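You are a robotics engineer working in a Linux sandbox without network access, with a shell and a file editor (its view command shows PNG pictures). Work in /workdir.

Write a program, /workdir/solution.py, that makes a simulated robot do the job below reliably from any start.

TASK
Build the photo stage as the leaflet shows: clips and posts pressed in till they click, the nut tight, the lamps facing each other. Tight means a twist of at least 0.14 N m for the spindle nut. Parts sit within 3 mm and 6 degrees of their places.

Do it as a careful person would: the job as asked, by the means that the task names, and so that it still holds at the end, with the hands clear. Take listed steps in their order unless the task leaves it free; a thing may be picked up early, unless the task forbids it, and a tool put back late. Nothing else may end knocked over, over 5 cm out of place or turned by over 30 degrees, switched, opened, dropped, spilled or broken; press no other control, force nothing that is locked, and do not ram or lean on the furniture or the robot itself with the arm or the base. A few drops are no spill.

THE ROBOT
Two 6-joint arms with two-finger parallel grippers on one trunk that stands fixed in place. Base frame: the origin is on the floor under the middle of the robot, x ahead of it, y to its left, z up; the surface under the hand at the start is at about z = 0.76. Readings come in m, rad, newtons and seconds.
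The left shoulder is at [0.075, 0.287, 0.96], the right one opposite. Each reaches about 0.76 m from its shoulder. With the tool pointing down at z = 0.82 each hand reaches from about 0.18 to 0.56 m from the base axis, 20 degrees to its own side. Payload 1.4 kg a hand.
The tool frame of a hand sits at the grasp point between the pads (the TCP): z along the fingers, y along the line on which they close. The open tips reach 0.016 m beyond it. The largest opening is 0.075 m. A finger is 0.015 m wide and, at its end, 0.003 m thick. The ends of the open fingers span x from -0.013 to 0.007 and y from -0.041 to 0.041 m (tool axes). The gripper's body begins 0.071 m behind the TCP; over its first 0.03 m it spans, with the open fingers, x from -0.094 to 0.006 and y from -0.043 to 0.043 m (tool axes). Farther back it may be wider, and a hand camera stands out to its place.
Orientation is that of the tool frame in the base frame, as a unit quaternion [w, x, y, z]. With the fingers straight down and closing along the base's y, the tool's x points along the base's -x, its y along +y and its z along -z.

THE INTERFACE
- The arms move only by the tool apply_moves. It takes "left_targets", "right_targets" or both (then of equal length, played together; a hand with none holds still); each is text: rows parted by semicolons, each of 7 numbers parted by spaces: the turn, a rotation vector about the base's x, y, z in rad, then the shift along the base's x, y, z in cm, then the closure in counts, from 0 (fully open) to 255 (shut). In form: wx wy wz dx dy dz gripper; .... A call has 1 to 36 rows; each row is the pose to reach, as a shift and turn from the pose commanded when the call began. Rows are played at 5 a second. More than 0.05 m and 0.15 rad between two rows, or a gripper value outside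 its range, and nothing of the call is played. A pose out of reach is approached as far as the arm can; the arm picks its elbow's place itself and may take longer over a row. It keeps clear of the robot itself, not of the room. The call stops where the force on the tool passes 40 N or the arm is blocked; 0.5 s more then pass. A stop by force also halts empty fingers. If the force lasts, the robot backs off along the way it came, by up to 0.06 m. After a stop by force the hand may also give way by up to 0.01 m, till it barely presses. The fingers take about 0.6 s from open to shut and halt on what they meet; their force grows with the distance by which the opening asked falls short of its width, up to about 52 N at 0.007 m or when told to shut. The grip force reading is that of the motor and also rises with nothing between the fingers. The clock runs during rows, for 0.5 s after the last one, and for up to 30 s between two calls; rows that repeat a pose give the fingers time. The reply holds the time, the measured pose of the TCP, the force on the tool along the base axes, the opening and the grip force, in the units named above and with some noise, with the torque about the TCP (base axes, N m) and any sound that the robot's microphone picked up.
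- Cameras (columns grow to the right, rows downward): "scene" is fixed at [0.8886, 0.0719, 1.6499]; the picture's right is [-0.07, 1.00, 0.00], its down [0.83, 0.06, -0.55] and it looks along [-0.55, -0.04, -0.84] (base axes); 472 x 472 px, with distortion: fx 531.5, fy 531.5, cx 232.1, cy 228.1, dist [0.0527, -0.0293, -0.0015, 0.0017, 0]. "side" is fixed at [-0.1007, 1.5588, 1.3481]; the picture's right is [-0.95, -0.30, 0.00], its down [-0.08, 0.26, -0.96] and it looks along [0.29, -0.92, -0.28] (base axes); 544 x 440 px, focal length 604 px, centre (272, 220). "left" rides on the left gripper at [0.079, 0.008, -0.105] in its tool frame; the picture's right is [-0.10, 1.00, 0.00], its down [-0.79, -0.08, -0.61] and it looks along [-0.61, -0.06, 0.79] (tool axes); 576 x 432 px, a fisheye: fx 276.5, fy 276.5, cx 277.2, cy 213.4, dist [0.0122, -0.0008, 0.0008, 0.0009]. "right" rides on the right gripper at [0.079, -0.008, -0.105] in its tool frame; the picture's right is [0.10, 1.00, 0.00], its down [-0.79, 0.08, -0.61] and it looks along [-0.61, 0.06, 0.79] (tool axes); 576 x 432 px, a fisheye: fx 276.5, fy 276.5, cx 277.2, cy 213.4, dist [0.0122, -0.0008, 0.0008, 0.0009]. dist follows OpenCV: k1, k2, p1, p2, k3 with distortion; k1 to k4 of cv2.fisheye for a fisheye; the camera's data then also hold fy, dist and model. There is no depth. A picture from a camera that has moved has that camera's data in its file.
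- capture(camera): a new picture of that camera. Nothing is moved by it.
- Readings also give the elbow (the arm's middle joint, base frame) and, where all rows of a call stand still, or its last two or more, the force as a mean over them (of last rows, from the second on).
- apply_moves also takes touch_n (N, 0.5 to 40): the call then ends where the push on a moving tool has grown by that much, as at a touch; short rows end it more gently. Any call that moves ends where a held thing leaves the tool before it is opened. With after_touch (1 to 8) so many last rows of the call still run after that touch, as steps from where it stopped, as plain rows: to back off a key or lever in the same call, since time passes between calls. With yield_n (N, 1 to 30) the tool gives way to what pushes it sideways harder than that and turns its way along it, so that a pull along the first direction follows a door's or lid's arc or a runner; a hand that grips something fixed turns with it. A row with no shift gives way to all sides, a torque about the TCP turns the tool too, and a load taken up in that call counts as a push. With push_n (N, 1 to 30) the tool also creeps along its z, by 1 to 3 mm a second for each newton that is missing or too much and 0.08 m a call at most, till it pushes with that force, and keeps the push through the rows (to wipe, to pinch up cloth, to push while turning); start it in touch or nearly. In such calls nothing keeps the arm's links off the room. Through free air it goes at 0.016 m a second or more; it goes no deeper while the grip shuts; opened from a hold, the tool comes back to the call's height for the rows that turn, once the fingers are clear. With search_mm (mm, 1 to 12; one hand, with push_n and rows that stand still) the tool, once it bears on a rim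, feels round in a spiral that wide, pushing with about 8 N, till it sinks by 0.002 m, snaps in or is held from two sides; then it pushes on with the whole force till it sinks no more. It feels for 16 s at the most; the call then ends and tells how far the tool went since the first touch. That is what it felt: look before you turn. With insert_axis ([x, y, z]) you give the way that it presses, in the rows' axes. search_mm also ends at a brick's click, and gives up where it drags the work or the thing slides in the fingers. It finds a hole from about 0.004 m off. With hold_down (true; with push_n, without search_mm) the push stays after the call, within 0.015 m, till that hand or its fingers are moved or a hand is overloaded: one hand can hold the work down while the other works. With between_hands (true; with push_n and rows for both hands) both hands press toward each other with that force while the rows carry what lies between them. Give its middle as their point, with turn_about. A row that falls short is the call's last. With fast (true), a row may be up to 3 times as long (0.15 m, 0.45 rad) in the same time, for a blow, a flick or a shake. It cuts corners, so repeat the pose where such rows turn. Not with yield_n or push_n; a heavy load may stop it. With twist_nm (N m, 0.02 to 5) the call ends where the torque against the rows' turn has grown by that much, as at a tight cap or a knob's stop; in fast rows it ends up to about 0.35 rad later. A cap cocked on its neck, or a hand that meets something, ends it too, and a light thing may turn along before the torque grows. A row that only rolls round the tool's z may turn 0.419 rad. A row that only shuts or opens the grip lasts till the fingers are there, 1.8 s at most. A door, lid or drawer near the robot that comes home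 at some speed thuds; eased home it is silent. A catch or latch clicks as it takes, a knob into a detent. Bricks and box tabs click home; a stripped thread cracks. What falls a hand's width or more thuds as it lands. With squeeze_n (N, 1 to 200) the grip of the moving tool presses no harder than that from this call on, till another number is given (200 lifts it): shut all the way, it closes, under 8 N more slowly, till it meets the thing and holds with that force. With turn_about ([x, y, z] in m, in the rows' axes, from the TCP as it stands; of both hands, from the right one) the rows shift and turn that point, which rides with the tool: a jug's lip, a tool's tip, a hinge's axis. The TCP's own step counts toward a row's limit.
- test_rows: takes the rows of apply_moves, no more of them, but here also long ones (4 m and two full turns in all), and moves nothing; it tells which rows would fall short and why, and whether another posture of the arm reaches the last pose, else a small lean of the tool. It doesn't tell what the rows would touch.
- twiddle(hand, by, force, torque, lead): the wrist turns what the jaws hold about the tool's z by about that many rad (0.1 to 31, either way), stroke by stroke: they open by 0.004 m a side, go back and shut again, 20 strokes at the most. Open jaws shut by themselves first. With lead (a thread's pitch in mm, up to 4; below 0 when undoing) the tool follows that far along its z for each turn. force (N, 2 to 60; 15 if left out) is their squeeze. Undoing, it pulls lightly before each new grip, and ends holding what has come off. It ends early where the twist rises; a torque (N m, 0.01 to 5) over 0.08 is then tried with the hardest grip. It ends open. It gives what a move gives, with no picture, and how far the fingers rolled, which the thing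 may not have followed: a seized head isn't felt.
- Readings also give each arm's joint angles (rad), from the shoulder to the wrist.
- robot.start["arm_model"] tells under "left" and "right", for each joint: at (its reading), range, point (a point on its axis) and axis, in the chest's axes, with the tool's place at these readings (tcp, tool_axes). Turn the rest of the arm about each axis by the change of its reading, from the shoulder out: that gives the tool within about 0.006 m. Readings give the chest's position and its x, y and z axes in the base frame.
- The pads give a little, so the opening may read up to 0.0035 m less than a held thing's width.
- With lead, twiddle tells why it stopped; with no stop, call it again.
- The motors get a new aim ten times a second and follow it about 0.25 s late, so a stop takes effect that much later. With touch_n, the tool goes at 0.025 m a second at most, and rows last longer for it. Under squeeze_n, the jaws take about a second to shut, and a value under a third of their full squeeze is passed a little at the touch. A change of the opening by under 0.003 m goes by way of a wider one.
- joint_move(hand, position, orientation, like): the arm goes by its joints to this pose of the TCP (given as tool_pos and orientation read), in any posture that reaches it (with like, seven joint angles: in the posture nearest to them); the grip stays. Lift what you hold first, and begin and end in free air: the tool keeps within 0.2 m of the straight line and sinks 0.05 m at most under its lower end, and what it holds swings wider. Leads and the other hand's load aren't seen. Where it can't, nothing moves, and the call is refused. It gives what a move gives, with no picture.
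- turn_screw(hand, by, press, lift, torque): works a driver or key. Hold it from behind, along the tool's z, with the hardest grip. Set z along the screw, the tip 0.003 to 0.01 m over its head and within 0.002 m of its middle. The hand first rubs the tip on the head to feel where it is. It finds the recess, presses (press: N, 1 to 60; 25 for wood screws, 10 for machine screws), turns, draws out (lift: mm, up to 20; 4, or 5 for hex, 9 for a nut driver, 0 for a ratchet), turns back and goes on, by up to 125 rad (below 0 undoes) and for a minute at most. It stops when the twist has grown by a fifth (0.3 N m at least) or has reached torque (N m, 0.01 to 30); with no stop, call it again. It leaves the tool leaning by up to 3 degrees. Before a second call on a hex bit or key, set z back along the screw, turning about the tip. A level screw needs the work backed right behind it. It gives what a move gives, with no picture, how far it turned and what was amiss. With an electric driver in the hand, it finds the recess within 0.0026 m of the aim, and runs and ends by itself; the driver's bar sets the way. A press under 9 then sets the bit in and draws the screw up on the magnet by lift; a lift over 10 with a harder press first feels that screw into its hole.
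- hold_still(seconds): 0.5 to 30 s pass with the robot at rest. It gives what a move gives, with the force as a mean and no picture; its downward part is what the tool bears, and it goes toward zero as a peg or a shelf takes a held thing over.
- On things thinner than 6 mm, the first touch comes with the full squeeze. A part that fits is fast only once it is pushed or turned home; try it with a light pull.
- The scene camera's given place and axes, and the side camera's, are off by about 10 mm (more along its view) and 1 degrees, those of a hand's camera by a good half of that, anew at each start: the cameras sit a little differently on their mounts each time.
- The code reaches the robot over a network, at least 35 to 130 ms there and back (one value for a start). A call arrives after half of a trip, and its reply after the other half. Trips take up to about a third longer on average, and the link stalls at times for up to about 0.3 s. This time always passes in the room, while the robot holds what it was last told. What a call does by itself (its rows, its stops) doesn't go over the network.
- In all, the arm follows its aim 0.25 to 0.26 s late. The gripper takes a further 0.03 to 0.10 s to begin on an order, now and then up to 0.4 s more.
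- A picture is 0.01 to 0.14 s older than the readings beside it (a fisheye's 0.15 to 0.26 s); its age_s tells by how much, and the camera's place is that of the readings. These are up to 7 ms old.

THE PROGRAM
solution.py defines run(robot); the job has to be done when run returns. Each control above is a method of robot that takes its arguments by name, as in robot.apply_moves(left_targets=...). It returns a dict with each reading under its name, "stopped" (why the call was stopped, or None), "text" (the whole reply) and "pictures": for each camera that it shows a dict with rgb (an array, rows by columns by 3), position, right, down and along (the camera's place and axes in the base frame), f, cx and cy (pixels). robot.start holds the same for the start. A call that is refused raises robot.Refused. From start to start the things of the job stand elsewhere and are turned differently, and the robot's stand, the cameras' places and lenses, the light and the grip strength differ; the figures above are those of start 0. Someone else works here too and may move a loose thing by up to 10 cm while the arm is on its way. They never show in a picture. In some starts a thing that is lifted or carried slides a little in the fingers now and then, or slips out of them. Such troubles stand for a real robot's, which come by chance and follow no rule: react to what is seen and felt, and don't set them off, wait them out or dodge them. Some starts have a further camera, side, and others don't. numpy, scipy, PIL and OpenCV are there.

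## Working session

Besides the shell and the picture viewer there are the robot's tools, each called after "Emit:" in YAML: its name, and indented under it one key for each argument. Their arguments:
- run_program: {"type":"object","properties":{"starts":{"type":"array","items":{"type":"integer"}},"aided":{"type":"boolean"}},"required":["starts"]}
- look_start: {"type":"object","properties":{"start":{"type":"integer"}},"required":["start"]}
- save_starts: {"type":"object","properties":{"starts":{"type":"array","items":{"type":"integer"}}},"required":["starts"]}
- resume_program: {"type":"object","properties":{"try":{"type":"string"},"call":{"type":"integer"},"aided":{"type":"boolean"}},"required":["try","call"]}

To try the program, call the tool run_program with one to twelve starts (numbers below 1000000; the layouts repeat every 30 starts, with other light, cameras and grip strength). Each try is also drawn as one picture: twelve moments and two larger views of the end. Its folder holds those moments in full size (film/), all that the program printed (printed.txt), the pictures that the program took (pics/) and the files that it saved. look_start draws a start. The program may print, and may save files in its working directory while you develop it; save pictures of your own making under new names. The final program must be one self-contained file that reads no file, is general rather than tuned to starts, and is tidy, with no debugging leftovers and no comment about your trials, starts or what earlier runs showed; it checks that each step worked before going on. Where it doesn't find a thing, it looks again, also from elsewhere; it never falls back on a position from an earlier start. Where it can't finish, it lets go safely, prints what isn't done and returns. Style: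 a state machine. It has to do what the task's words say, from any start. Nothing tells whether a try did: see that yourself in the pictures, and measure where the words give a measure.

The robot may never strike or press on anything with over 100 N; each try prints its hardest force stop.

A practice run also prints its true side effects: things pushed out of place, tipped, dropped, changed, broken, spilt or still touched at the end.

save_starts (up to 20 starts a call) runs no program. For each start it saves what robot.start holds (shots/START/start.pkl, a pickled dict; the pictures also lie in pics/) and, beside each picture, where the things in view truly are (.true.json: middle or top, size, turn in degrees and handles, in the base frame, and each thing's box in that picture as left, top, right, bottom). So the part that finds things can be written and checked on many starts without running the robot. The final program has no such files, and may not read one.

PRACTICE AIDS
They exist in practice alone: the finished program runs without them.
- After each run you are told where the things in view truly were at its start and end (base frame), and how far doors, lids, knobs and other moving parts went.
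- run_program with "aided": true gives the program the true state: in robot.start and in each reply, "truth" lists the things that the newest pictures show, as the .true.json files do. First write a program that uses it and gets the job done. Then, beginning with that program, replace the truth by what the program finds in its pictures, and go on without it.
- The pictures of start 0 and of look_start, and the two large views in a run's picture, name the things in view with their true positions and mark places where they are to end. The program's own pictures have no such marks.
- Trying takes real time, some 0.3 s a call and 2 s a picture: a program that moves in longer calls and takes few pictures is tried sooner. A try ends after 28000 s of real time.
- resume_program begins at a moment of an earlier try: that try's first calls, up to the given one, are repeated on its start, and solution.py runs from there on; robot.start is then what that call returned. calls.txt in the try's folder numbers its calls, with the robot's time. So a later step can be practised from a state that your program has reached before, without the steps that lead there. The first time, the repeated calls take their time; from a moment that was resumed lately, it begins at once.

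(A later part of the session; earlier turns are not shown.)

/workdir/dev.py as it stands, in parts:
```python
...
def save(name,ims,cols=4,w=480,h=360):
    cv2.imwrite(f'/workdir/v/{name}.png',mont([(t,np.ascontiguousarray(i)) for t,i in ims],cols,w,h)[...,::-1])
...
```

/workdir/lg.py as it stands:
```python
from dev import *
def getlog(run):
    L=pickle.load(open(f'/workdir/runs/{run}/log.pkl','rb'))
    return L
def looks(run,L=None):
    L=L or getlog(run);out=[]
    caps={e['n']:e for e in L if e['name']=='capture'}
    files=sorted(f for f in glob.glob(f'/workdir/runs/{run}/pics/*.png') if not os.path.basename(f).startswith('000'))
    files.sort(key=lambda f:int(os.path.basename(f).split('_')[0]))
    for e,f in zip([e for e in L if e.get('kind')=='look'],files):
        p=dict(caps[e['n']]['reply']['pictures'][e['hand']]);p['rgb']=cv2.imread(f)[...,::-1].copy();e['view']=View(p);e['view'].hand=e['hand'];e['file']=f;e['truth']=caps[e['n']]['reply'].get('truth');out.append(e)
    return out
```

View /workdir/v/ov1.png

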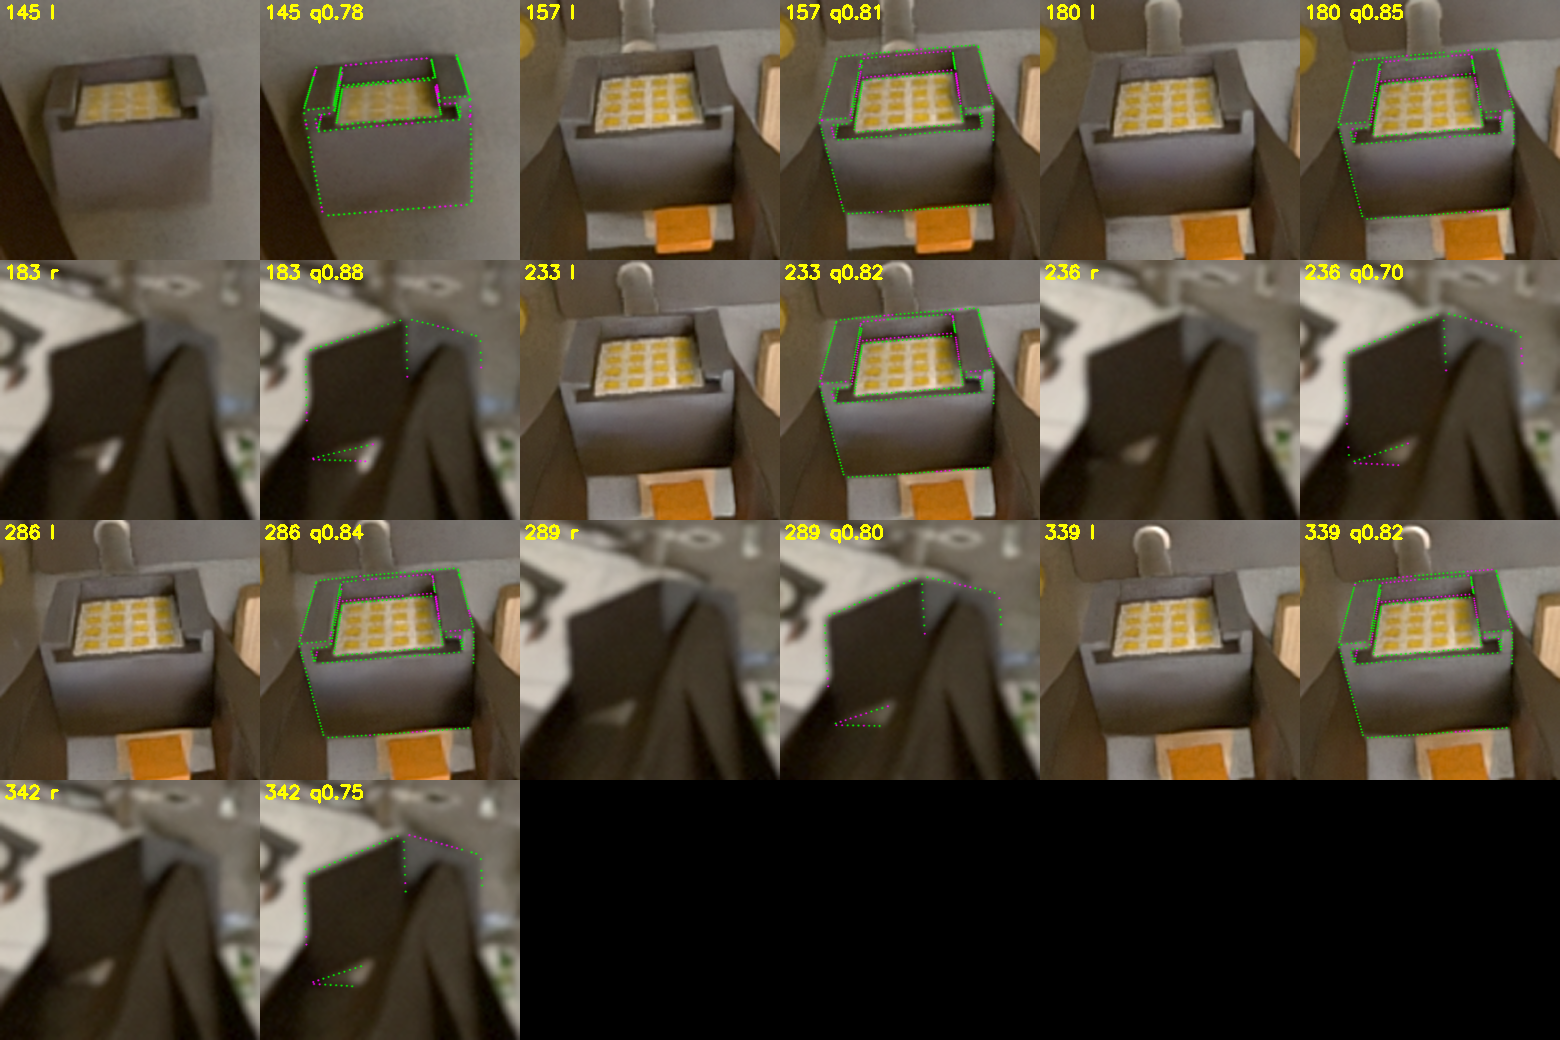

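View /workdir/v/ov.png

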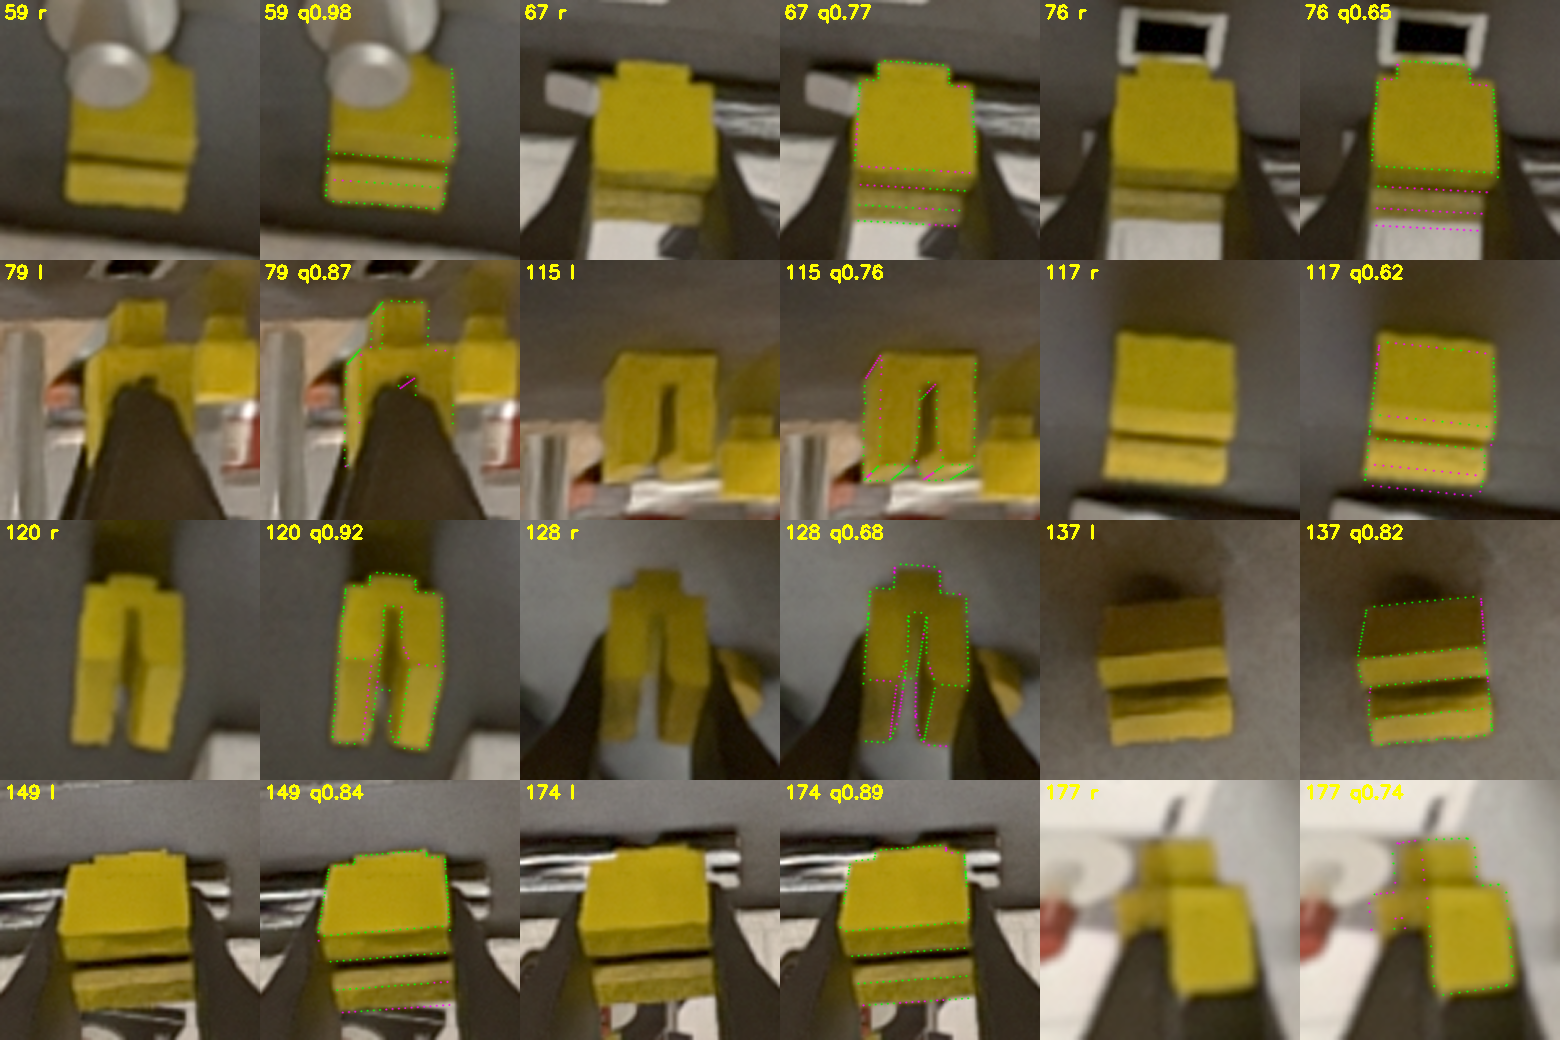

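```bash
cd /workdir; python sl.py 009_start28 183 240 | cut -c1-150; python sl.py 009_start28 240 400 | grep -v send | cut -c1-150
```

```text
183   capture right
183     match r lamp q0.88 54 [0.  0.2 0.3] [1.  2.1 0.9] d299
183     match r base q0.73 273 [ 0.   0.1 -0. ] [-0.6 -0.8 -1.1] d420
183     match r post q0.62 46 [-0.5 -0.6 -0.1] [-0.7  0.5  0.1] d330
184       send l 2 dq [1 0 9 0 7 7] lag [  4  -9 -17  20  -4  -4] f [0.8, -1.4, -0.2] w 0.0455
185       send l 7 dq [ -1   0   5 -13 -12 -15] lag [  5  -8 -13  32  -4  -5] f [0.9, 0.1, -0.4] w 0.0455
186       send l 1 dq [-1  0  1 -2  7  8] lag [ 5 -8 -9 21 -3 -5] f [2.2, -0.9, -0.1] w 0.0455
187       send l 7 dq [ 1  0  0  0 -7 -5] lag [ 4 -8 -8 19  0 -4] f [1.2, -0.5, 0.0] w 0.0455
188       send l 1 dq [-1  0 10  0  7  9] lag [  5  -9 -18  20  -3  -6] f [2.3, -1.2, 0.4] w 0.0455
189       send l 7 dq [  1  -1   3 -15  -4 -11] lag [  3  -8 -11  33  -1  -5] f [2.2, -0.3, -0.5] w 0.0455
190       send l 1 dq [ 2  0  1 -1  2  6] lag [ 3 -8 -9 21  2 -2] f [0.9, -0.4, 1.0] w 0.0455
191       send l 7 dq [-1  1  2 -1 -5 -9] lag [  5  -9 -10  33  -6  -4] f [0.1, -0.6, -0.2] w 0.0455
192       send l 1 dq [-1  0  0  0  4 10] lag [ 5 -8 -8 19 -1 -7] f [0.0, 0.0, 0.1] w 0.0455
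193       send l 7 dq [  1  -1   1   1  -1 -12] lag [ 3 -8 -8 29 -3  0] f [0.6, -0.9, -0.3] w 0.0455
194       send l 1 dq [ 0  0  0 -1  2  7] lag [ 4 -8 -8 21  2 -4] f [0.5, -1.0, 0.2] w 0.0455
195       send l 7 dq [ 0  0  0 -2 -3 -3] lag [ 4 -8 -8 32 -5 -5] f [0.9, -1.0, -0.5] w 0.0455
196       send l 1 dq [-1  0  0 -1  7  7] lag [ 5 -8 -8 20 -3 -4] f [0.9, -0.8, -0.1] w 0.0455
197       send l 7 dq [-1  0  0 -1 -4 -6] lag [ 5 -8 -7 33 -5 -5] f [-0.1, 0.2, 0.7] w 0.0455
198       send l 1 dq [ 0 -1  2 -4  5  9] lag [  4  -8 -10  23  -2  -6] f [1.5, -1.4, 0.8] w 0.0455
199       send l 7 dq [ 2  0  0  2 -1 -9] lag [ 3 -8 -8 33 -8 -4] f [1.2, -1.0, 0.3] w 0.0455
200       send l 1 dq [ 0 -1  1 -2  3  7] lag [ 4 -7 -9 21  1 -4] f [2.8, -1.9, 1.1] w 0.0455
201       send l 7 dq [ 1  1 -1  4 -3 -7] lag [  3 -10  -7  31 -12  -6] f [-0.6, -0.4, 0.1] w 0.0455
202       send l 1 dq [ 0 -1  1 -2  2  6] lag [ 4 -7 -9 21  1 -3] f [2.2, -1.1, 0.5] w 0.0455
202    line_up left 0.0004 True -> 0.0042 off rot[-0.6 -1.3  1.2] mm[ 3.1  2.9 11.9]
203       send l 5 dq [0 3 0 0 4 3] lag [ 4 33 -9 21 -3 -6] f [-1.1, -0.3, 4.7] w 0.0455
203    dip left 0.0052 -> True off rot[-0.3 -1.4  1.4] mm[ 3.3  3.8 11.4]
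204       send l 12 dq [-5 -3  7 -9  7 14] lag [  5  32  18 -16 -13 -13] f [0.2, -1.1, 10.5] w 0.0455
204    push left 2 0.003 1.5 12 -> True off rot[-0.1 -1.9  2. ] mm[ 2.6  2.9 11.5]
205       send l 12 dq [-7 -1  5 -5 19 10] lag [  7  40  27 -22 -32  -9] f [1.0, -1.2, 11.5] w 0.0455
205    push left 4 0.003 3 12 -> True off rot[ 0.6 -2.7  2.2] mm[ 3.   3.2 11.7]
206       send l 2 dq [ 1 -3 -2  3  5  7] lag [ 3 -5 -6 16 -1 -4] f [-0.2, -1.3, 1.8] w 0.0455
207       send l 8 dq [ -2 -27   2  -2   2   7] lag [  5 -42  -8  18  -3 -11] f [2.8, -2.0, -0.6] w 0.0455
207    dip left -0.012 -> True off rot[-0.2 -3.9  3. ] mm[ 4.3  2.4 22.2]
208       send l 2 dq [2 2 0 0 3 6] lag [  2 -10  -8  20   0  -3] f [1.1, -0.8, -1.1] w 0.0455
209       send l 7 dq [  1   0   5   5 -28 -39] lag [  4  -8 -13  28  -7 -12] f [-0.1, -0.3, -0.3] w 0.0455
210       send l 1 dq [ 0  0  0 -1  2  4] lag [ 4 -8 -8 21  2 -1] f [1.3, -0.8, 0.5] w 0.0455
211       send l 7 dq [ -1   0   3  -4  -3 -12] lag [  5  -8 -11  28  -6  -4] f [-0.2, -1.0, -0.5] w 0.0455
212       send l 1 dq [-1  0  0  0  7 10] lag [ 6 -8 -8 19 -4 -7] f [0.9, -1.2, -0.7] w 0.0455
213       send l 7 dq [ 0 -1  2 -5 -2 -7] lag [  4  -8 -10  30  -5  -6] f [1.7, -0.7, -0.3] w 0.0455
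214       send l 1 dq [2 1 0 0 2 5] lag [ 3 -9 -8 19  2 -2] f [0.7, -1.1, 0.0] w 0.0455
215       send l 7 dq [ 0  0  0  1 -6 -1] lag [ 4 -8 -8 19 -5 -7] f [0.7, -0.1, -0.5] w 0.0455
216       send l 1 dq [ 1  0  0 -1  0  7] lag [ 3 -8 -8 20  3 -4] f [1.1, -0.5, -0.2] w 0.0455
217       send l 7 dq [ 0  0  1  1 -5 -6] lag [ 4 -8 -9 19 -1 -8] f [1.1, -1.0, -0.4] w 0.0455
218       send l 1 dq [ 0  0  5 -1  9  9] lag [  4  -8 -13  20  -5  -6] f [0.7, -0.7, -0.3] w 0.0455
219       send l 7 dq [  0   0 -35  50  -7 -21] lag [  4  -8 -16  30  -3   0] f [1.1, -1.4, -0.2] w 0.0455
220       send l 1 dq [-1 -1  9 -2  7 12] lag [  6  -7 -18  22  -4  -8] f [2.1, -1.5, 0.5] w 0.0455
221       send l 7 dq [  0   0   5 -34   0  -7] lag [  4  -8 -14  33  -6  -5] f [1.6, -1.1, 0.4] w 0.0455
222       send l 1 dq [2 1 0 0 2 7] lag [ 2 -9 -9 19  2 -4] f [0.5, -0.6, -0.6] w 0.0455
223       send l 7 dq [  0   0   0   0  -9 -12] lag [ 4 -8 -9 29 -5 -1] f [0.0, -0.3, 0.1] w 0.0455
224       send l 1 dq [ 1  0  0 -1  0  7] lag [ 3 -8 -9 21  4 -4] f [0.1, -0.7, -0.1] w 0.0455
225       send l 7 dq [-2 -2  5 -4  0 -2] lag [  7  -7 -14  35  -5  -6] f [1.1, -1.5, -0.8] w 0.0455
226       send l 1 dq [1 0 0 0 2 7] lag [ 3 -8 -9 20  2 -4] f [1.1, -0.1, 0.1] w 0.0455
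226    line_up left 0.0004 True -> 0.002 off rot[-1.1 -2.9  1.2] mm[ 2.9  0.2 21.4]
227       send l 8 dq [-2 25  3  0  7  6] lag [  5  34 -12  19  -5 -10] f [-1.4, 0.6, 5.1] w 0.0455
227    dip left 0.0147 -> True off rot[ 0.2 -2.   1.4] mm[ 0.1  2.4 11.3]
228       send l 12 dq [-4 -1  3 -5 12 13] lag [  4  30  20 -19 -19 -12] f [-0.3, -1.2, 9.3] w 0.0455
228    push left 2 0.003 1.5 12 -> True off rot[ 0.7 -2.5  2. ] mm[ 0.5  2.7 11.6]
229       send l 12 dq [ -7  -4   9 -10  16  11] lag [  6  43  20 -18 -30 -10] f [0.4, -0.9, 9.9] w 0.0455
229    push left 4 0.003 3 12 -> True off rot[ 1.2 -3.4  2.2] mm[ 0.5  2.6 11.7]
230       send l 2 dq [ 1 -2  0  1  5  5] lag [ 3 -6 -9 19 -2 -2] f [-0.8, -1.3, 4.2] w 0.0455
231       send l 8 dq [ -2 -28   4   0   1   5] lag [  5 -41 -12  19  -3  -7] f [2.1, -1.5, -0.5] w 0.0455
231    dip left -0.012 -> True off rot[ 0.4 -4.6  2.8] mm[ 1.5  2.  21.9]
232       send l 1 dq [0 0 0 0 1 0] lag [  5 -41 -12  18  -4  -7] f [2.1, -2.5, -0.9] w 0.0455
233   capture left
233     match l lamp q0.82 324 [ 0.3 -0.3 -0.1] [ 0.1 -0.4 -0.8] d163
233     match l base q0.94 243 [-0.5 -0.2  0.2] [ 0.3 -0.5  0.2] d225
233     match l post q1.00 12 [-0.1  0.3  0. ] [ 0.1 -0.4  0.3] d248
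234       send r 1 dq [ 4 -5  7 -5  4  3] lag [  4  -8   2 -18   8   6] f [0.5, 0.3, -0.3] w 0.0746
235       send r 1 dq [0 0 0 0 0 0] lag [  4  -8   2 -18   8   6] f [-0.7, 1.0, 0.3] w 0.0746
236   capture right
236     match r lamp q0.70 49 [-0.2  0.1  0.3] [0.4 1.6 1.1] d298
236     match r base q0.70 262 [0.1 0.  0. ] [ 0.1 -0.  -0.5] d421
236     match r post q0.59 48 [-0.2 -0.3 -0. ] [-0.4  0.5 -0.1] d331
237       send l 2 dq [-1  0  1  0  8 11] lag [  5  -8 -10  20  -4  -7] f [0.6, 1.2, 0.0] w 0.0455
238       send l 7 dq [ 21   2 -38  44 -64 -58] lag [  7 -10 -12  35  -7  -8] f [0.8, -0.8, -0.3] w 0.0455
239       send l 1 dq [0 0 0 0 5 7] lag [  5  -8 -10  19  -2  -4] f [1.6, 0.3, 0.7] w 0.0455
240       send l 7 dq [  0   0   0 -14  -5 -12] lag [  4  -8 -10  30  -3  -3] f [1.1, -0.7, -0.6] w 0.0455
255    line_up left 0.0004 True -> 0.0033 off rot[-1.3 -3.   1.2] mm[ 3.7  1.6 24.2]
256    dip left 0.0174 -> True off rot[ 0.1 -1.7  1.4] mm[ 1.   3.5 11.9]
257    push left 2 0.003 1.5 12 -> True off rot[ 0.3 -2.2  2. ] mm[ 1.7  3.7 12.3]
258    push left 4 0.003 3 12 -> True off rot[ 0.8 -2.8  2.5] mm[ 1.7  3.1 12.6]
260    dip left -0.012 -> True off rot[ 0.4 -3.9  3.2] mm[ 3.7  4.1 20.6]
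279    line_up left 0.0004 True -> 0.0026 off rot[-0.5 -3.1  1. ] mm[ 2.3  0.9 19. ]
280    dip left 0.0122 -> True off rot[ 0.5 -2.6  1.4] mm[ 1.   2.7 12. ]
281    push left 2 0.003 1.5 12 -> True off rot[ 0.6 -2.9  2.2] mm[ 1.9  3.  12.4]
282    push left 4 0.003 3 12 -> True off rot[ 1.1 -3.5  2.4] mm[ 1.7  2.2 12.6]
284    dip left -0.012 -> True off rot[ 0.3 -4.7  3.1] mm[ 3.7  2.2 22.3]
286   capture left
286     match l lamp q0.84 334 [-0.2 -0.1  0. ] [ 0.  -0.7 -0.9] d162
286     match l base q0.93 268 [-0.2 -0.2  0.2] [0.7 1.7 0.3] d225
286     match l post q1.00 17 [ 0.1 -0.1  0. ] [-0.2 -0.6  0.4] d247
289   capture right
289     match r lamp q0.80 45 [-0.1  0.3  0.2] [0.6 1.3 1. ] d298
289     match r base q0.72 268 [0.1 0.1 0. ] [ 0.1 -0.  -0.4] d421
289     match r post q0.57 46 [-0.1 -0.1 -0. ] [-0.4  0.4  0.1] d331
308    line_up left 0.0004 True -> 0.0033 off rot[-1.1 -3.   1.4] mm[ 3.   0.9 29.6]
309    dip left 0.0229 -> True off rot[ 0.9 -1.1  1.9] mm[-0.4  4.3 11.9]
310    push left 2 0.003 1.5 12 -> True off rot[ 1.  -1.5  2.6] mm[ 0.2  4.5 12.1]
311    push left 4 0.003 3 12 -> True off rot[ 1.5 -2.1  2.9] mm[-0.1  3.7 12.4]
313    dip left -0.012 -> True off rot[ 1.  -3.2  3.6] mm[ 1.8  3.8 21. ]
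332    line_up left 0.0004 True -> 0.0028 off rot[ 0.  -2.8  1.1] mm[ 2.3  1.3 17.3]
333    dip left 0.0106 -> True off rot[ 0.8 -2.2  1.4] mm[ 1.3  3.1 12.1]
334    push left 2 0.003 1.5 12 -> True off rot[ 0.9 -2.6  2. ] mm[ 1.6  2.5 12.4]
335    push left 4 0.003 3 12 -> True off rot[ 1.7 -3.4  2.2] mm[ 1.5  2.1 12.5]
337    dip left -0.012 -> True off rot[ 1.1 -4.6  2.7] mm[ 3.4  2.4 21.8]
339   capture left
339     match l lamp q0.82 331 [ 0.2  0.2 -0.2] [-0.1 -0.5 -1.1] d162
339     match l base q0.86 227 [-0.2  0.3 -0.1] [-0.3 -0.6 -0.9] d226
339     match l post q1.00 11 [0. 0. 0.] [ 0.3 -0.3  0.1] d249
342   capture right
342     match r lamp q0.75 51 [-0.1  0.1  0.3] [0.6 1.3 1.1] d299
342     match r base q0.72 264 [ 0.1 -0.1  0.2] [0.4 0.2 0.3] d420
342     match r post q0.49 42 [0.  0.1 0. ] [ 0.3 -0.1 -0. ] d330
362    line_up left 0.0004 True -> 0.0024 off rot[-0.4 -2.8  1.1] mm[ 2.2  2.1 18.2]
363    dip left 0.0115 -> True off rot[ 0.3 -2.2  1.4] mm[ 0.7  3.3 12.2]
364    push left 2 0.003 1.5 12 -> True off rot[ 0.5 -2.6  2.2] mm[ 1.2  3.2 12.4]
365    push left 4 0.003 3 12 -> True off rot[ 1.3 -3.5  2.6] mm[ 1.   3.4 12.5]
367    dip left -0.012 -> True off rot[ 0.7 -4.4  3. ] mm[ 2.3  3.1 20.1]
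386    line_up left 0.0004 True -> 0.0031 off rot[-1.6 -2.2  0.8] mm[ 1.9  1.  23.4]
387    dip left 0.0167 -> True off rot[-0.2 -1.1  0.9] mm[ 0.2  4.2 11.7]
388    push left 2 0.003 1.5 12 -> True off rot[ 0.1 -1.5  1.6] mm[-0.3  3.3 12. ]
389    push left 4 0.003 3 12 -> True off rot[ 0.6 -2.1  2.2] mm[-0.2  3.2 12.2]
391    dip left -0.012 -> True off rot[-0.2 -3.6  2.8] mm[ 2.4  2.9 24.1]
```

```bash
cd /workdir; python sl.py 009_start7 158 180 | cut -c1-170; python - <<'E'
from lg import *
for run in ['009_start7','009_start2','009_start21']:
    L=getlog(run); R=[e for e in L if 'reply' in e and e['name']!='capture']
    i=[k for k,e in enumerate(R) if e['name']=='twiddle'][0]
    for e in R[i-1:i+2]:
        r=e['reply']; print(e['n'],e['name'],r['time'],r['left_tool_pos'],r['left_orientation'],r['left_width'],r['left_finger_force'],r['left_wrist_force'],r['left_joint angles'])
    for e in L:
        if e['name']=='capture' and e['n']>R[i]['n']-14:
            print(e['n'],[(t['centre'],t['yaw'],t['tilt']) for t in e['reply']['truth'] if 'nut' in t['name']])
for run in ['009_start14','009_start19','009_start21','009_start28']:
    L=getlog(run)
    for e in L:
        if 'reply' in e and 'heard' in e['reply']['text']: print(run,e['n'],e['reply'].get('heard'),e['reply'].get('left_wrist_force'),e['reply'].get('right_wrist_force'))
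E
```

```text
158       send l 1 dq [0 0 0 1 0 2] lag [ 6 -5 -5 11 15 11] f [0.4, 0.2, -0.9] w 0.0245
158    line_up left 0.001 False -> 0.0007 off rot[-1.  -1.   0.1] mm[ 2.6 -1.5 20.9]
159       send l 1 dq [ 0 -1  1  0  0  0] lag [ 6 -4 -6 12 15 11] f [0.2, -0.5, -0.9] w 0.0245
160   capture left
160     match l nut q0.68 60 [ 0.2 -0.4  0. ] [-0.  -0.1 -0.5] d153
160     match l base q0.86 363 [ 0.2  0.2 -0.1] [-0.7  0.3 -0.1] d192
160     match l platter q0.99 299 [0.1 0.1 0. ] [-0.2  0.  -0.5] d186
161       send l 2 dq [0 0 0 0 0 0] lag [ 5 -5 -6 12 15 12] f [0.0, -1.4, -0.4] w 0.0245
162       send l 7 dq [ 0  0  0  0 -2 15] lag [ 5 -4 -5 13 18 15] f [0.9, -1.5, -1.0] w 0.0245
163       send l 1 dq [0 0 0 1 0 0] lag [ 6 -4 -6 12 14 12] f [-1.8, 1.0, -1.4] w 0.0245
164       send l 7 dq [ 1  0  0  2 -4 -1] lag [ 4 -5 -5 11 21 13] f [-2.6, 2.4, -0.7] w 0.0245
165       send l 1 dq [ 0  0 -1 -1  0  0] lag [ 5 -5 -4 14 15 10] f [-0.2, -0.4, -0.4] w 0.0245
165    line_up left 0.0004 False -> 0.0002 off rot[-1.1 -1.1  1.1] mm[ 2.4 -1.9 20.4]
166       send l 9 dq [-2 33  3 -3 -1  1] lag [ 7 31 -8 17 16 10] f [-3.3, 2.1, 1.5] w 0.0248
166    dip left 0.0158 -> True off rot[0.1 0.3 1. ] mm[-1.3  0.2  5.5]
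167       send l 8 dq [-1  2 -2 -4 -4  0] lag [  1  39  32 -34  -6   0] f [0.5, -0.3, 7.5] w 0.0248
167    push left 4 0.002 1 8 -> True off rot[ 0.  -0.1  1.1] mm[ 0.4 -0.4  5.7]
168       send l 2 dq [ 1 -4  0  4  4  2] lag [ 4 -1 -5  9 11  9] f [-3.8, 2.0, -0.1] w 0.0248
169       send r 1 dq [ 0 -4  1 -2 -2  2] lag [  4  -6   2 -11 -11   5] f [1.0, -0.1, 0.6] w 0.0751
170       send r 1 dq [0 0 0 0 0 0] lag [  4  -6   2 -11 -11   5] f [0.5, -0.3, 0.7] w 0.0751
171   capture right
172   TEXT twiddle ['fingers rolled: 0.524', 'strokes: 1', 'stopped: the grip shut on nothing']
173       send r 1 dq [ 0 -1  1 -2  0  0] lag [  4  -6   2 -10 -11   5] f [0.6, -0.3, 0.4] w 0.0751
174   capture right
177       send l 1 dq [0 0 0 0 0 0] lag [0 0 0 0 0 0] f [0.1, 0.3, -2.1] w 0.0458
178   capture left
178     match l nut q0.82 91 [ 0.4 -0.2 -0. ] [-2.1 -1.4  7.7] d167
179       send r 1 dq [ 0 -1  0  0  0  0] lag [  4  -5   1  -9 -11   5] f [0.4, 0.2, -0.5] w 0.0751
180   capture right
180     match r nut q0.00 0 [0. 0. 0.] [0. 0. 0.] d552
170 apply_moves 306.1 [0.43, -0.003, 0.8416] [0.024, 0.792, 0.61, -0.031] 0.0248 35.2 [-3.3, 2.1, -2.0] [0.744, 0.97, 0.0, 0.937, 1.197, 1.503, -1.084]
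172 twiddle 324.5 [0.4335, -0.0049, 0.8347] [0.02, 0.888, 0.459, -0.028] 0.0295 14.2 [4.0, -2.3, -0.7] [0.752, 0.939, 0.0, 1.026, 1.157, 1.504, -1.436]
173 apply_moves 325.3 [0.4337, -0.0044, 0.8345] [0.02, 0.888, 0.458, -0.027] 0.0287 33.7 [0.4, 2.8, -3.7] [0.752, 0.939, 0.0, 1.026, 1.159, 1.506, -1.436]
160 [([0.434, -0.001, 0.844], 30.0, 2)]
171 [([0.43, 0.0, 0.829], 31.0, 0)]
174 [([0.43, -0.001, 0.829], 13.0, 0)]
178 [([0.43, -0.001, 0.829], 12.0, 0)]
180 [([0.43, -0.001, 0.829], 12.0, 0)]
188 apply_moves 349.5 [0.3992, 0.1317, 0.8241] [0.129, 0.37, 0.918, -0.063] 0.025 36.0 [-0.5, -0.3, -1.0] [0.449, 0.466, 0.0, 1.878, 0.531, 1.464, -0.302]
190 twiddle 380.2 [0.4001, 0.1374, 0.8228] [0.001, -0.617, 0.775, -0.136] 0.0 0.1 [-1.2, 0.5, 0.2] [0.26, 0.387, 0.0, 2.093, 0.44, 1.412, 1.623]
191 apply_moves 381.0 [0.4001, 0.1374, 0.8228] [0.001, -0.617, 0.775, -0.136] 0.0 0.0 [0.9, -0.1, 0.8] [0.26, 0.387, 0.0, 2.093, 0.44, 1.412, 1.623]
189 [([0.4, 0.127, 0.815], 76.0, 15)]
193 [([0.4, 0.114, 0.809], 23.0, 0)]
197 [([0.4, 0.114, 0.809], 23.0, 0)]
199 [([0.4, 0.114, 0.809], 23.0, 0)]
204 [([0.4, 0.114, 0.809], 23.0, 0)]
251 apply_moves 425.2 [0.4767, 0.1561, 0.845] [-0.051, -0.354, 0.933, 0.034] 0.0249 37.0 [-4.1, 1.2, -1.7] [0.248, 1.0, 0.0, 0.901, 1.365, 1.567, 0.972]
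253 twiddle 463.0 [0.4826, 0.1527, 0.8353] [-0.05, -0.359, 0.931, 0.039] 0.0071 38.2 [-0.1, 0.9, 0.4] [0.255, 1.049, 0.0, 0.843, 1.375, 1.576, 0.991]
254 apply_moves 463.8 [0.4826, 0.1527, 0.8353] [-0.05, -0.359, 0.931, 0.039] 0.0071 38.4 [0.0, 0.1, 0.5] [0.255, 1.049, 0.0, 0.843, 1.375, 1.576, 0.991]
252 [([0.475, 0.153, 0.834], 161.0, 6)]
256 [([0.46, 0.191, 0.794], -45.0, 180)]
260 [([0.46, 0.191, 0.794], -45.0, 180)]
262 [([0.46, 0.191, 0.794], -45.0, 180)]
009_start14 101 snap [-0.9, 0.9, 1.2] [-0.3, -0.1, 7.9]
009_start19 92 snap [2.4, 0.3, 7.9] [-0.9, 0.3, 0.5]
009_start21 159 snap [1.6, -0.4, -0.7] [1.2, -0.7, 4.4]
009_start28 123 snap [1.0, -0.9, 0.2] [-1.6, -1.9, 2.6]
```

```bash
cd /workdir; python sl.py 009_start21 92 116 | cut -c1-190; python sl.py 009_start21 155 162 | cut -c1-190; python - <<'E'
from lg import *
L=getlog('009_start21')
for e in L:
    if e['name']=='capture' and e['n']>60:
        print(e['n'],[(t['name'][5:],t['centre'],t['yaw'],t['tilt'],t['foot_top_z']) for t in e['reply']['truth'] if 'lamp' in t['name'] and abs(t['centre'][1]-.05)<.02])
print([t for t in e['reply']['truth'] if 'nut' in t['name']])
E
python ov.py 009_start21,post 009_start28,post,0,150
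```

```text
92       send r 7 dq [  0   0   0 -11   0   0] lag [ 4 -6 -6 23 13 11] f [1.9, 1.4, -0.1] w 0.0129
93       send r 1 dq [0 0 0 2 0 0] lag [ 4 -7 -6 11 12 11] f [-0.4, -0.5, -0.2] w 0.0129
93    line_up right 0.0004 False -> 0.0 off rot[ 3.6 -4.2  0.8] mm[ 8.   7.4 60.5]
94       send r 21 dq [ 1 93  8 -5  3 -2] lag [  2  37 -15  16  10  13] f [-2.0, -2.5, 1.4] w 0.0129
94    dip right 0.0525 -> True off rot[ 0.2 -0.2  0.9] mm[-3.  -0.2 14.1]
95       send r 12 dq [ 0  2  0 -4 -3 -3] lag [  0  32  27 -16   3   3] f [0.1, 0.1, 6.8] w 0.0129
95    push right 2 0.003 1.5 12 -> True off rot[ 0.2 -0.3  0.9] mm[-3.   0.8 13.4]
96       send r 12 dq [  0  13  13 -31  -4 -12] lag [ 0 33 21 19  5 12] f [1.2, 1.1, 3.4] w 0.0129
96    push right 4 0.003 3 12 -> True off rot[ 0.5 -0.6  0.1] mm[-0.5  2.9  4.4]
97       send r 6 dq [ 0  2  1 -5 -1 -2] lag [  0  40  32 -26   2   2] f [1.0, 0.5, 7.6] w 0.0129
97    push right 2 0.0064 0.0 6 -> True off rot[ 0.5 -0.6  0. ] mm[-0.3  2.9  3.7]
98       send r 9 dq [ 0  1  6 -5  1 -3] lag [  0  53  34 -15   0   3] f [0.1, -0.8, 6.8] w 0.0129
98    push right 0.0057 1.5 -> True off rot[ 0.6 -0.5 -0.1] mm[-0.7  3.   2.6]
99       send r 12 dq [  1   2   3  -5  -5 -16] lag [-1 64 40 -3  6 15] f [-0.6, -0.4, 9.4] w 0.0129
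99    push right 0.0046 3.0 -> True off rot[ 0.7 -0.6 -1. ] mm[-1.   4.3  1.7]
99    slide_home post base post -> False off rot[ 0.7 -0.6 -1. ] mm[-1.   4.3  1.7]
100       send r 7 dq [ 1  1  2 -2  0 -2] lag [-1 73 40 14  2  1] f [-0.9, -0.9, 10.3] w 0.0129
100    push right 8 0.001 1.0 7 -> True off rot[ 0.8 -0.6 -1. ] mm[-1.2  4.5  1.1]
101       send r 7 dq [ 1  2  1 -3  2  0] lag [-1 96 55 31  1 -1] f [-1.8, -1.9, 17.0] w 0.0129
101    push right 12 0.001 1.0 7 -> True off rot[ 1.  -0.7 -0.9] mm[-1.2  6.   1.1]
102       send r 7 dq [ 0  2  2 -2  2  0] lag [  0 122  69  47   1  -1] f [-1.3, -0.4, 20.2] w 0.0129
102    push right 16 0.001 1.0 7 -> True off rot[ 1.2 -0.7 -0.9] mm[-0.8  7.   1.4]
103       send r 7 dq [ 0  2  3 -1  1  0] lag [  0 146  83  61   2  -1] f [-2.4, -2.7, 23.2] w 0.0129
103    push right 20 0.001 1.0 7 -> True off rot[ 1.3 -0.7 -0.8] mm[-1.   7.3  0.9]
104       send r 7 dq [0 7 3 2 2 0] lag [  0 166  96  72   1  -1] f [-1.6, -2.1, 26.8] w 0.0129
104    push right 24 0.001 1.0 7 -> True off rot[ 1.1 -0.3 -0.8] mm[-2.6  6.5 -1.9]
105   TEXT apply_moves ['stopped in row 5 (right hand): the arm was blocked; the commanded pose is now the measured one']
105       send r 7 dq [ -2 -16  -5   1  -9   2] lag [0 0 0 0 0 0] f [-0.9, -0.1, 7.4] w 0.0129
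105    push right 28 0.001 1.0 7 -> False off rot[ 0.4 -0.3 -1. ] mm[-2.5  2.4 -2. ]
105    press_home post -> False off rot[ 0.4 -0.3 -1. ] mm[-2.5  2.4 -2. ]
106       send r 2 dq [ 1 -4 -1  0  2  0] lag [0 0 0 0 0 0] f [-2.6, -2.0, 3.7] w 0.0129
107       send r 2 dq [ 1 -1 -1  2  2  5] lag [0 0 0 0 0 0] f [-1.0, -2.0, 2.9] w 0.0129
108       send r 2 dq [6 0 0 7 9 2] lag [0 0 0 0 0 0] f [-1.5, -1.8, 0.3] w 0.0279
110       send r 7 dq [   3  -27 -136  157    2    4] lag [  5 -37 -21  22  19  15] f [0.9, 1.5, -1.6] w 0.0279
110    glide right 0.009 -> True off rot[  0.   0. 120.] mm[-0.  0. -0.]
110    let_go post base -> None off rot[  0.   0. 120.] mm[-0.  0. -0.]
111       send l 1 dq [-2  3  7 -2 -1 -1] lag [ -6  15   4 -18 -13 -16] f [0.0, -0.1, 0.3] w 0.075
112       send l 1 dq [0 0 0 0 0 0] lag [ -6  15   4 -18 -13 -16] f [-0.4, -0.2, -0.5] w 0.075
113   capture left
113     match l post q0.70 60 [-0.7  1.9  0. ] [ 0.6 -0.2  1.2] d244
114       send r 1 dq [ 0 -1 -1  1  0  0] lag [  5 -36 -20  22  19  15] f [0.2, 1.2, -1.1] w 0.0279
115   capture right
115     match r post q0.67 95 [ 0.1 -0.4  0.1] [-1.3  0.5 -0.6] d209
116       send r 18 dq [  -53  -436   898  -355  -367 -1002] lag [ -4 -34  19 -18 -24 -19] f [2.5, 2.3, -0.7] w 0.075
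116    travel right 0.075 True -> None 
155       send r 1 dq [ 0  0 -1  2  0  0] lag [ 4 -7 -4  9 16 12] f [0.8, 0.3, -0.7] w 0.0452
156       send r 7 dq [ 0 -1  1 -3 -2  0] lag [ 4 -6 -6 17 25 12] f [-1.1, -0.4, -0.6] w 0.0452
157       send r 1 dq [ 0  0 -1  1  0  0] lag [ 4 -7 -5  9 16 12] f [0.2, -0.1, -0.6] w 0.0452
157    line_up right 0.0004 True -> 0.0004 off rot[ 0.7 -1.3  0.1] mm[ 1.5  1.  25.6]
158       send r 10 dq [ 1 39  5 -3  1  0] lag [  3  25 -10  12  15  12] f [-1.8, -1.1, 0.1] w 0.0452
158    dip right 0.0189 -> True off rot[-0.6  0.4  0.2] mm[-2.  -0.5  6.4]
159   TEXT apply_moves ['heard: snap']
159       send r 6 dq [ -3   3  26 -35  -1  -1] lag [ 3 21 23 -5 -4  1] f [1.2, -0.7, 4.4] w 0.0452
159    push right 2 0.0084 0.0 6 -> True off rot[-0.3  0.3  0.1] mm[-0.4 -0.2 -1.2]
160       send r 6 dq [-1  0  1 -2  0  1] lag [  1  24  26 -14  -6  -1] f [0.6, -0.2, 5.7] w 0.0452
160    push right 0.002 0.0 -> True off rot[-0.3  0.3  0.2] mm[-0.2 -0.1 -1.3]
160    slide_home lamp post lamp -> True off rot[-0.3  0.3  0.2] mm[-0.2 -0.1 -1.3]
161       send r 2 dq [ 3 -3  0  2  0  0] lag [ 1 -4 -5  9 17 12] f [-0.1, 0.1, 1.4] w 0.0452
162       send r 2 dq [1 0 0 0 0 0] lag [ 3 -7 -5 10 16 12] f [-0.8, 0.3, -0.2] w 0.0452
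65 []
76 [('post', [0.457, 0.052, 0.853], -121.0, 2, [0.811, 0.896])]
85 [('post', [0.451, 0.053, 0.847], -120.0, 3, [0.804, 0.89])]
88 [('post', [0.451, 0.053, 0.847], -120.0, 3, [0.804, 0.89])]
113 [('post', [0.447, 0.05, 0.819], -123.0, 0, [0.776, 0.861])]
115 [('post', [0.447, 0.05, 0.819], -123.0, 0, [0.776, 0.861])]
118 [('post', [0.447, 0.05, 0.819], -123.0, 0, [0.776, 0.861])]
128 [('head', [0.454, 0.052, 0.913], 90.0, 4, [0.893, 0.933]), ('post', [0.447, 0.05, 0.819], -123.0, 0, [0.776, 0.861])]
141 [('head', [0.447, 0.049, 0.892], 90.0, 1, [0.873, 0.91]), ('post', [0.447, 0.05, 0.819], -123.0, 0, [0.776, 0.861])]
144 [('head', [0.447, 0.049, 0.892], 90.0, 1, [0.873, 0.91]), ('post', [0.447, 0.05, 0.819], -123.0, 0, [0.776, 0.861])]
167 [('head', [0.447, 0.05, 0.866], 90.0, 0, [0.848, 0.884]), ('post', [0.447, 0.05, 0.818], -124.0, 0, [0.775, 0.86])]
169 [('head', [0.447, 0.05, 0.866], 90.0, 0, [0.848, 0.884]), ('post', [0.447, 0.05, 0.818], -124.0, 0, [0.775, 0.86])]
173 [('head', [0.447, 0.05, 0.866], 90.0, 0, [0.848, 0.884]), ('post', [0.447, 0.05, 0.818], -124.0, 0, [0.775, 0.86])]
184 [('head', [0.447, 0.05, 0.866], 90.0, 0, [0.848, 0.884]), ('post', [0.447, 0.05, 0.818], -124.0, 0, [0.775, 0.86])]
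197 [('head', [0.447, 0.05, 0.866], 90.0, 0, [0.848, 0.884]), ('post', [0.447, 0.05, 0.818], -124.0, 0, [0.775, 0.86])]
222 [('head', [0.447, 0.05, 0.866], 90.0, 0, [0.848, 0.884]), ('post', [0.447, 0.05, 0.818], -124.0, 0, [0.775, 0.86])]
225 [('head', [0.447, 0.05, 0.866], 90.0, 0, [0.848, 0.884]), ('post', [0.447, 0.05, 0.818], -124.0, 0, [0.775, 0.86])]
252 [('head', [0.447, 0.05, 0.866], 90.0, 0, [0.848, 0.884]), ('post', [0.447, 0.05, 0.818], -124.0, 0, [0.775, 0.86])]
256 [('head', [0.447, 0.05, 0.866], 90.0, 0, [0.848, 0.884]), ('post', [0.447, 0.05, 0.818], -124.0, 0, [0.775, 0.86])]
260 [('head', [0.447, 0.05, 0.866], 90.0, 0, [0.848, 0.884]), ('post', [0.447, 0.05, 0.818], -124.0, 0, [0.775, 0.86])]
262 [('head', [0.447, 0.05, 0.866], 90.0, 0, [0.848, 0.884]), ('post', [0.447, 0.05, 0.818], -124.0, 0, [0.775, 0.86])]Traceback (most recent call last):
  File "<stdin>", line 6, in <module>
KeyError: 'reply'
```

View /workdir/v/ov.png

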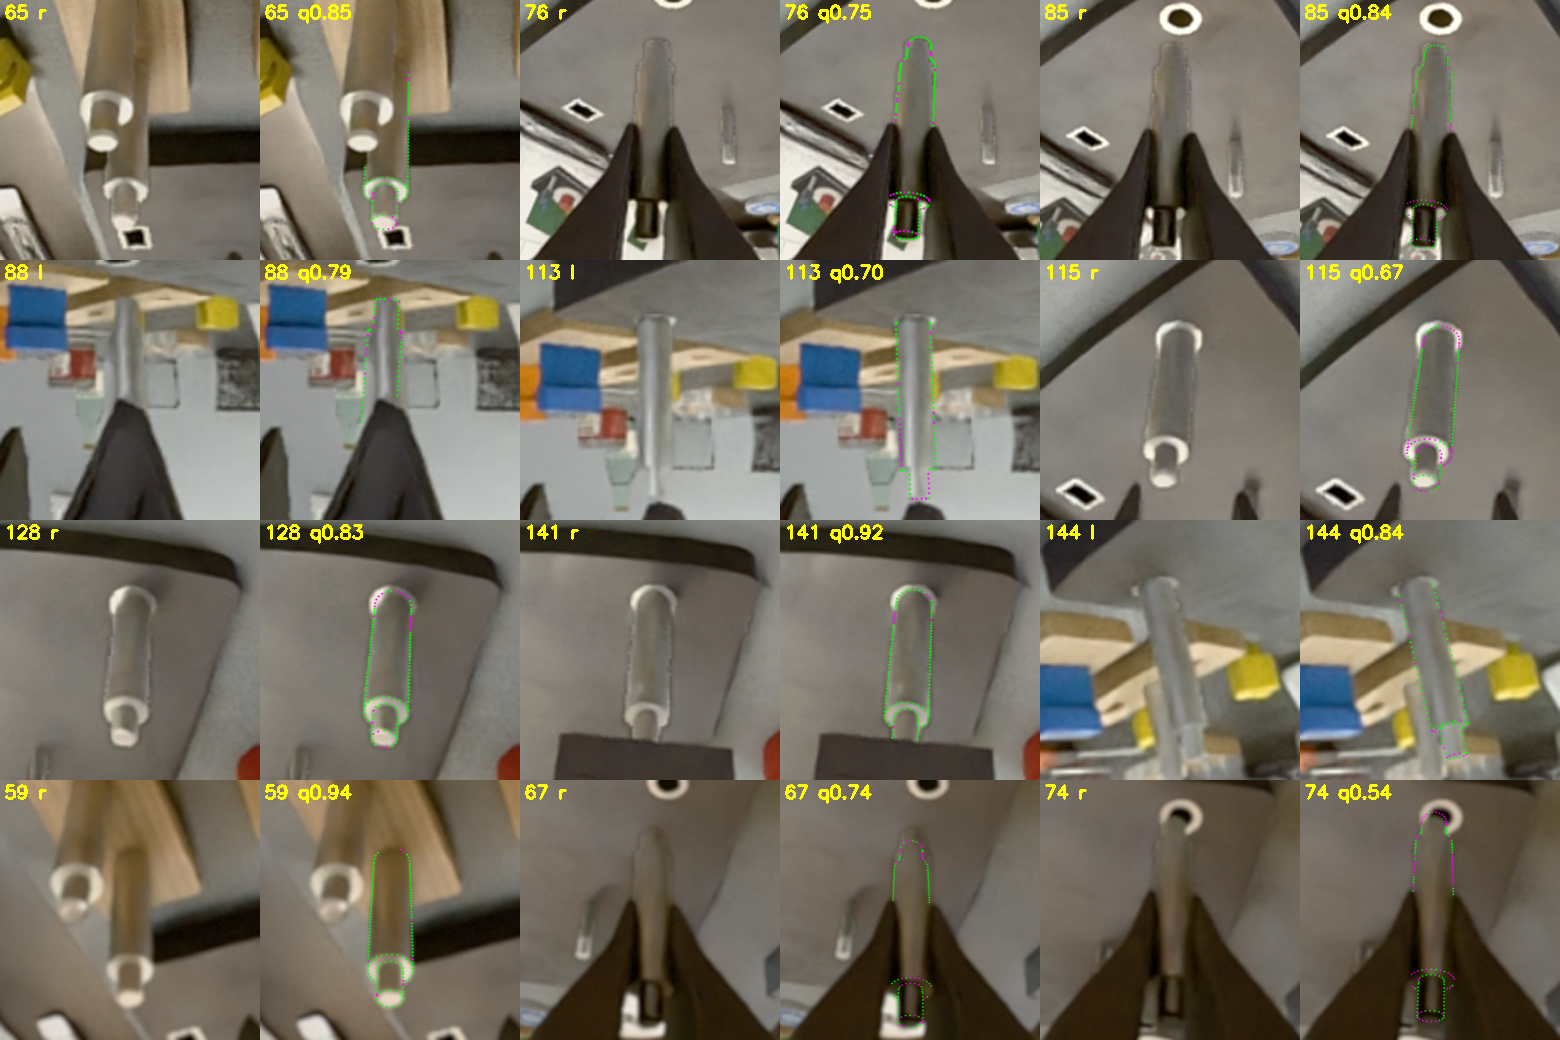

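```bash
cd /workdir; ls runs; python - <<'E'
from lg import *
ims=[]
for run in ['009_start14','009_start21','009_start2','009_start19']:
    V=[e for e in looks(run) if e['tag']=='cal']
    print(run,len(V))
    ims+=[(f"{run[4:]} {e['n']}",e['view'].rgb) for e in (V[0],V[3],V[8])]
save('ov',ims,3,576,432)
E
```

```text
002_start1
004_start0
005_start0
006_start2
006_start3
006_start7
006_start9
007_start2
007_start28
007_start7
007_start9
008_start2
008_start7
009_start14
009_start19
009_start2
009_start21
009_start28
009_start7
009_start14 14
009_start21 14
009_start2 14
009_start19 14
```

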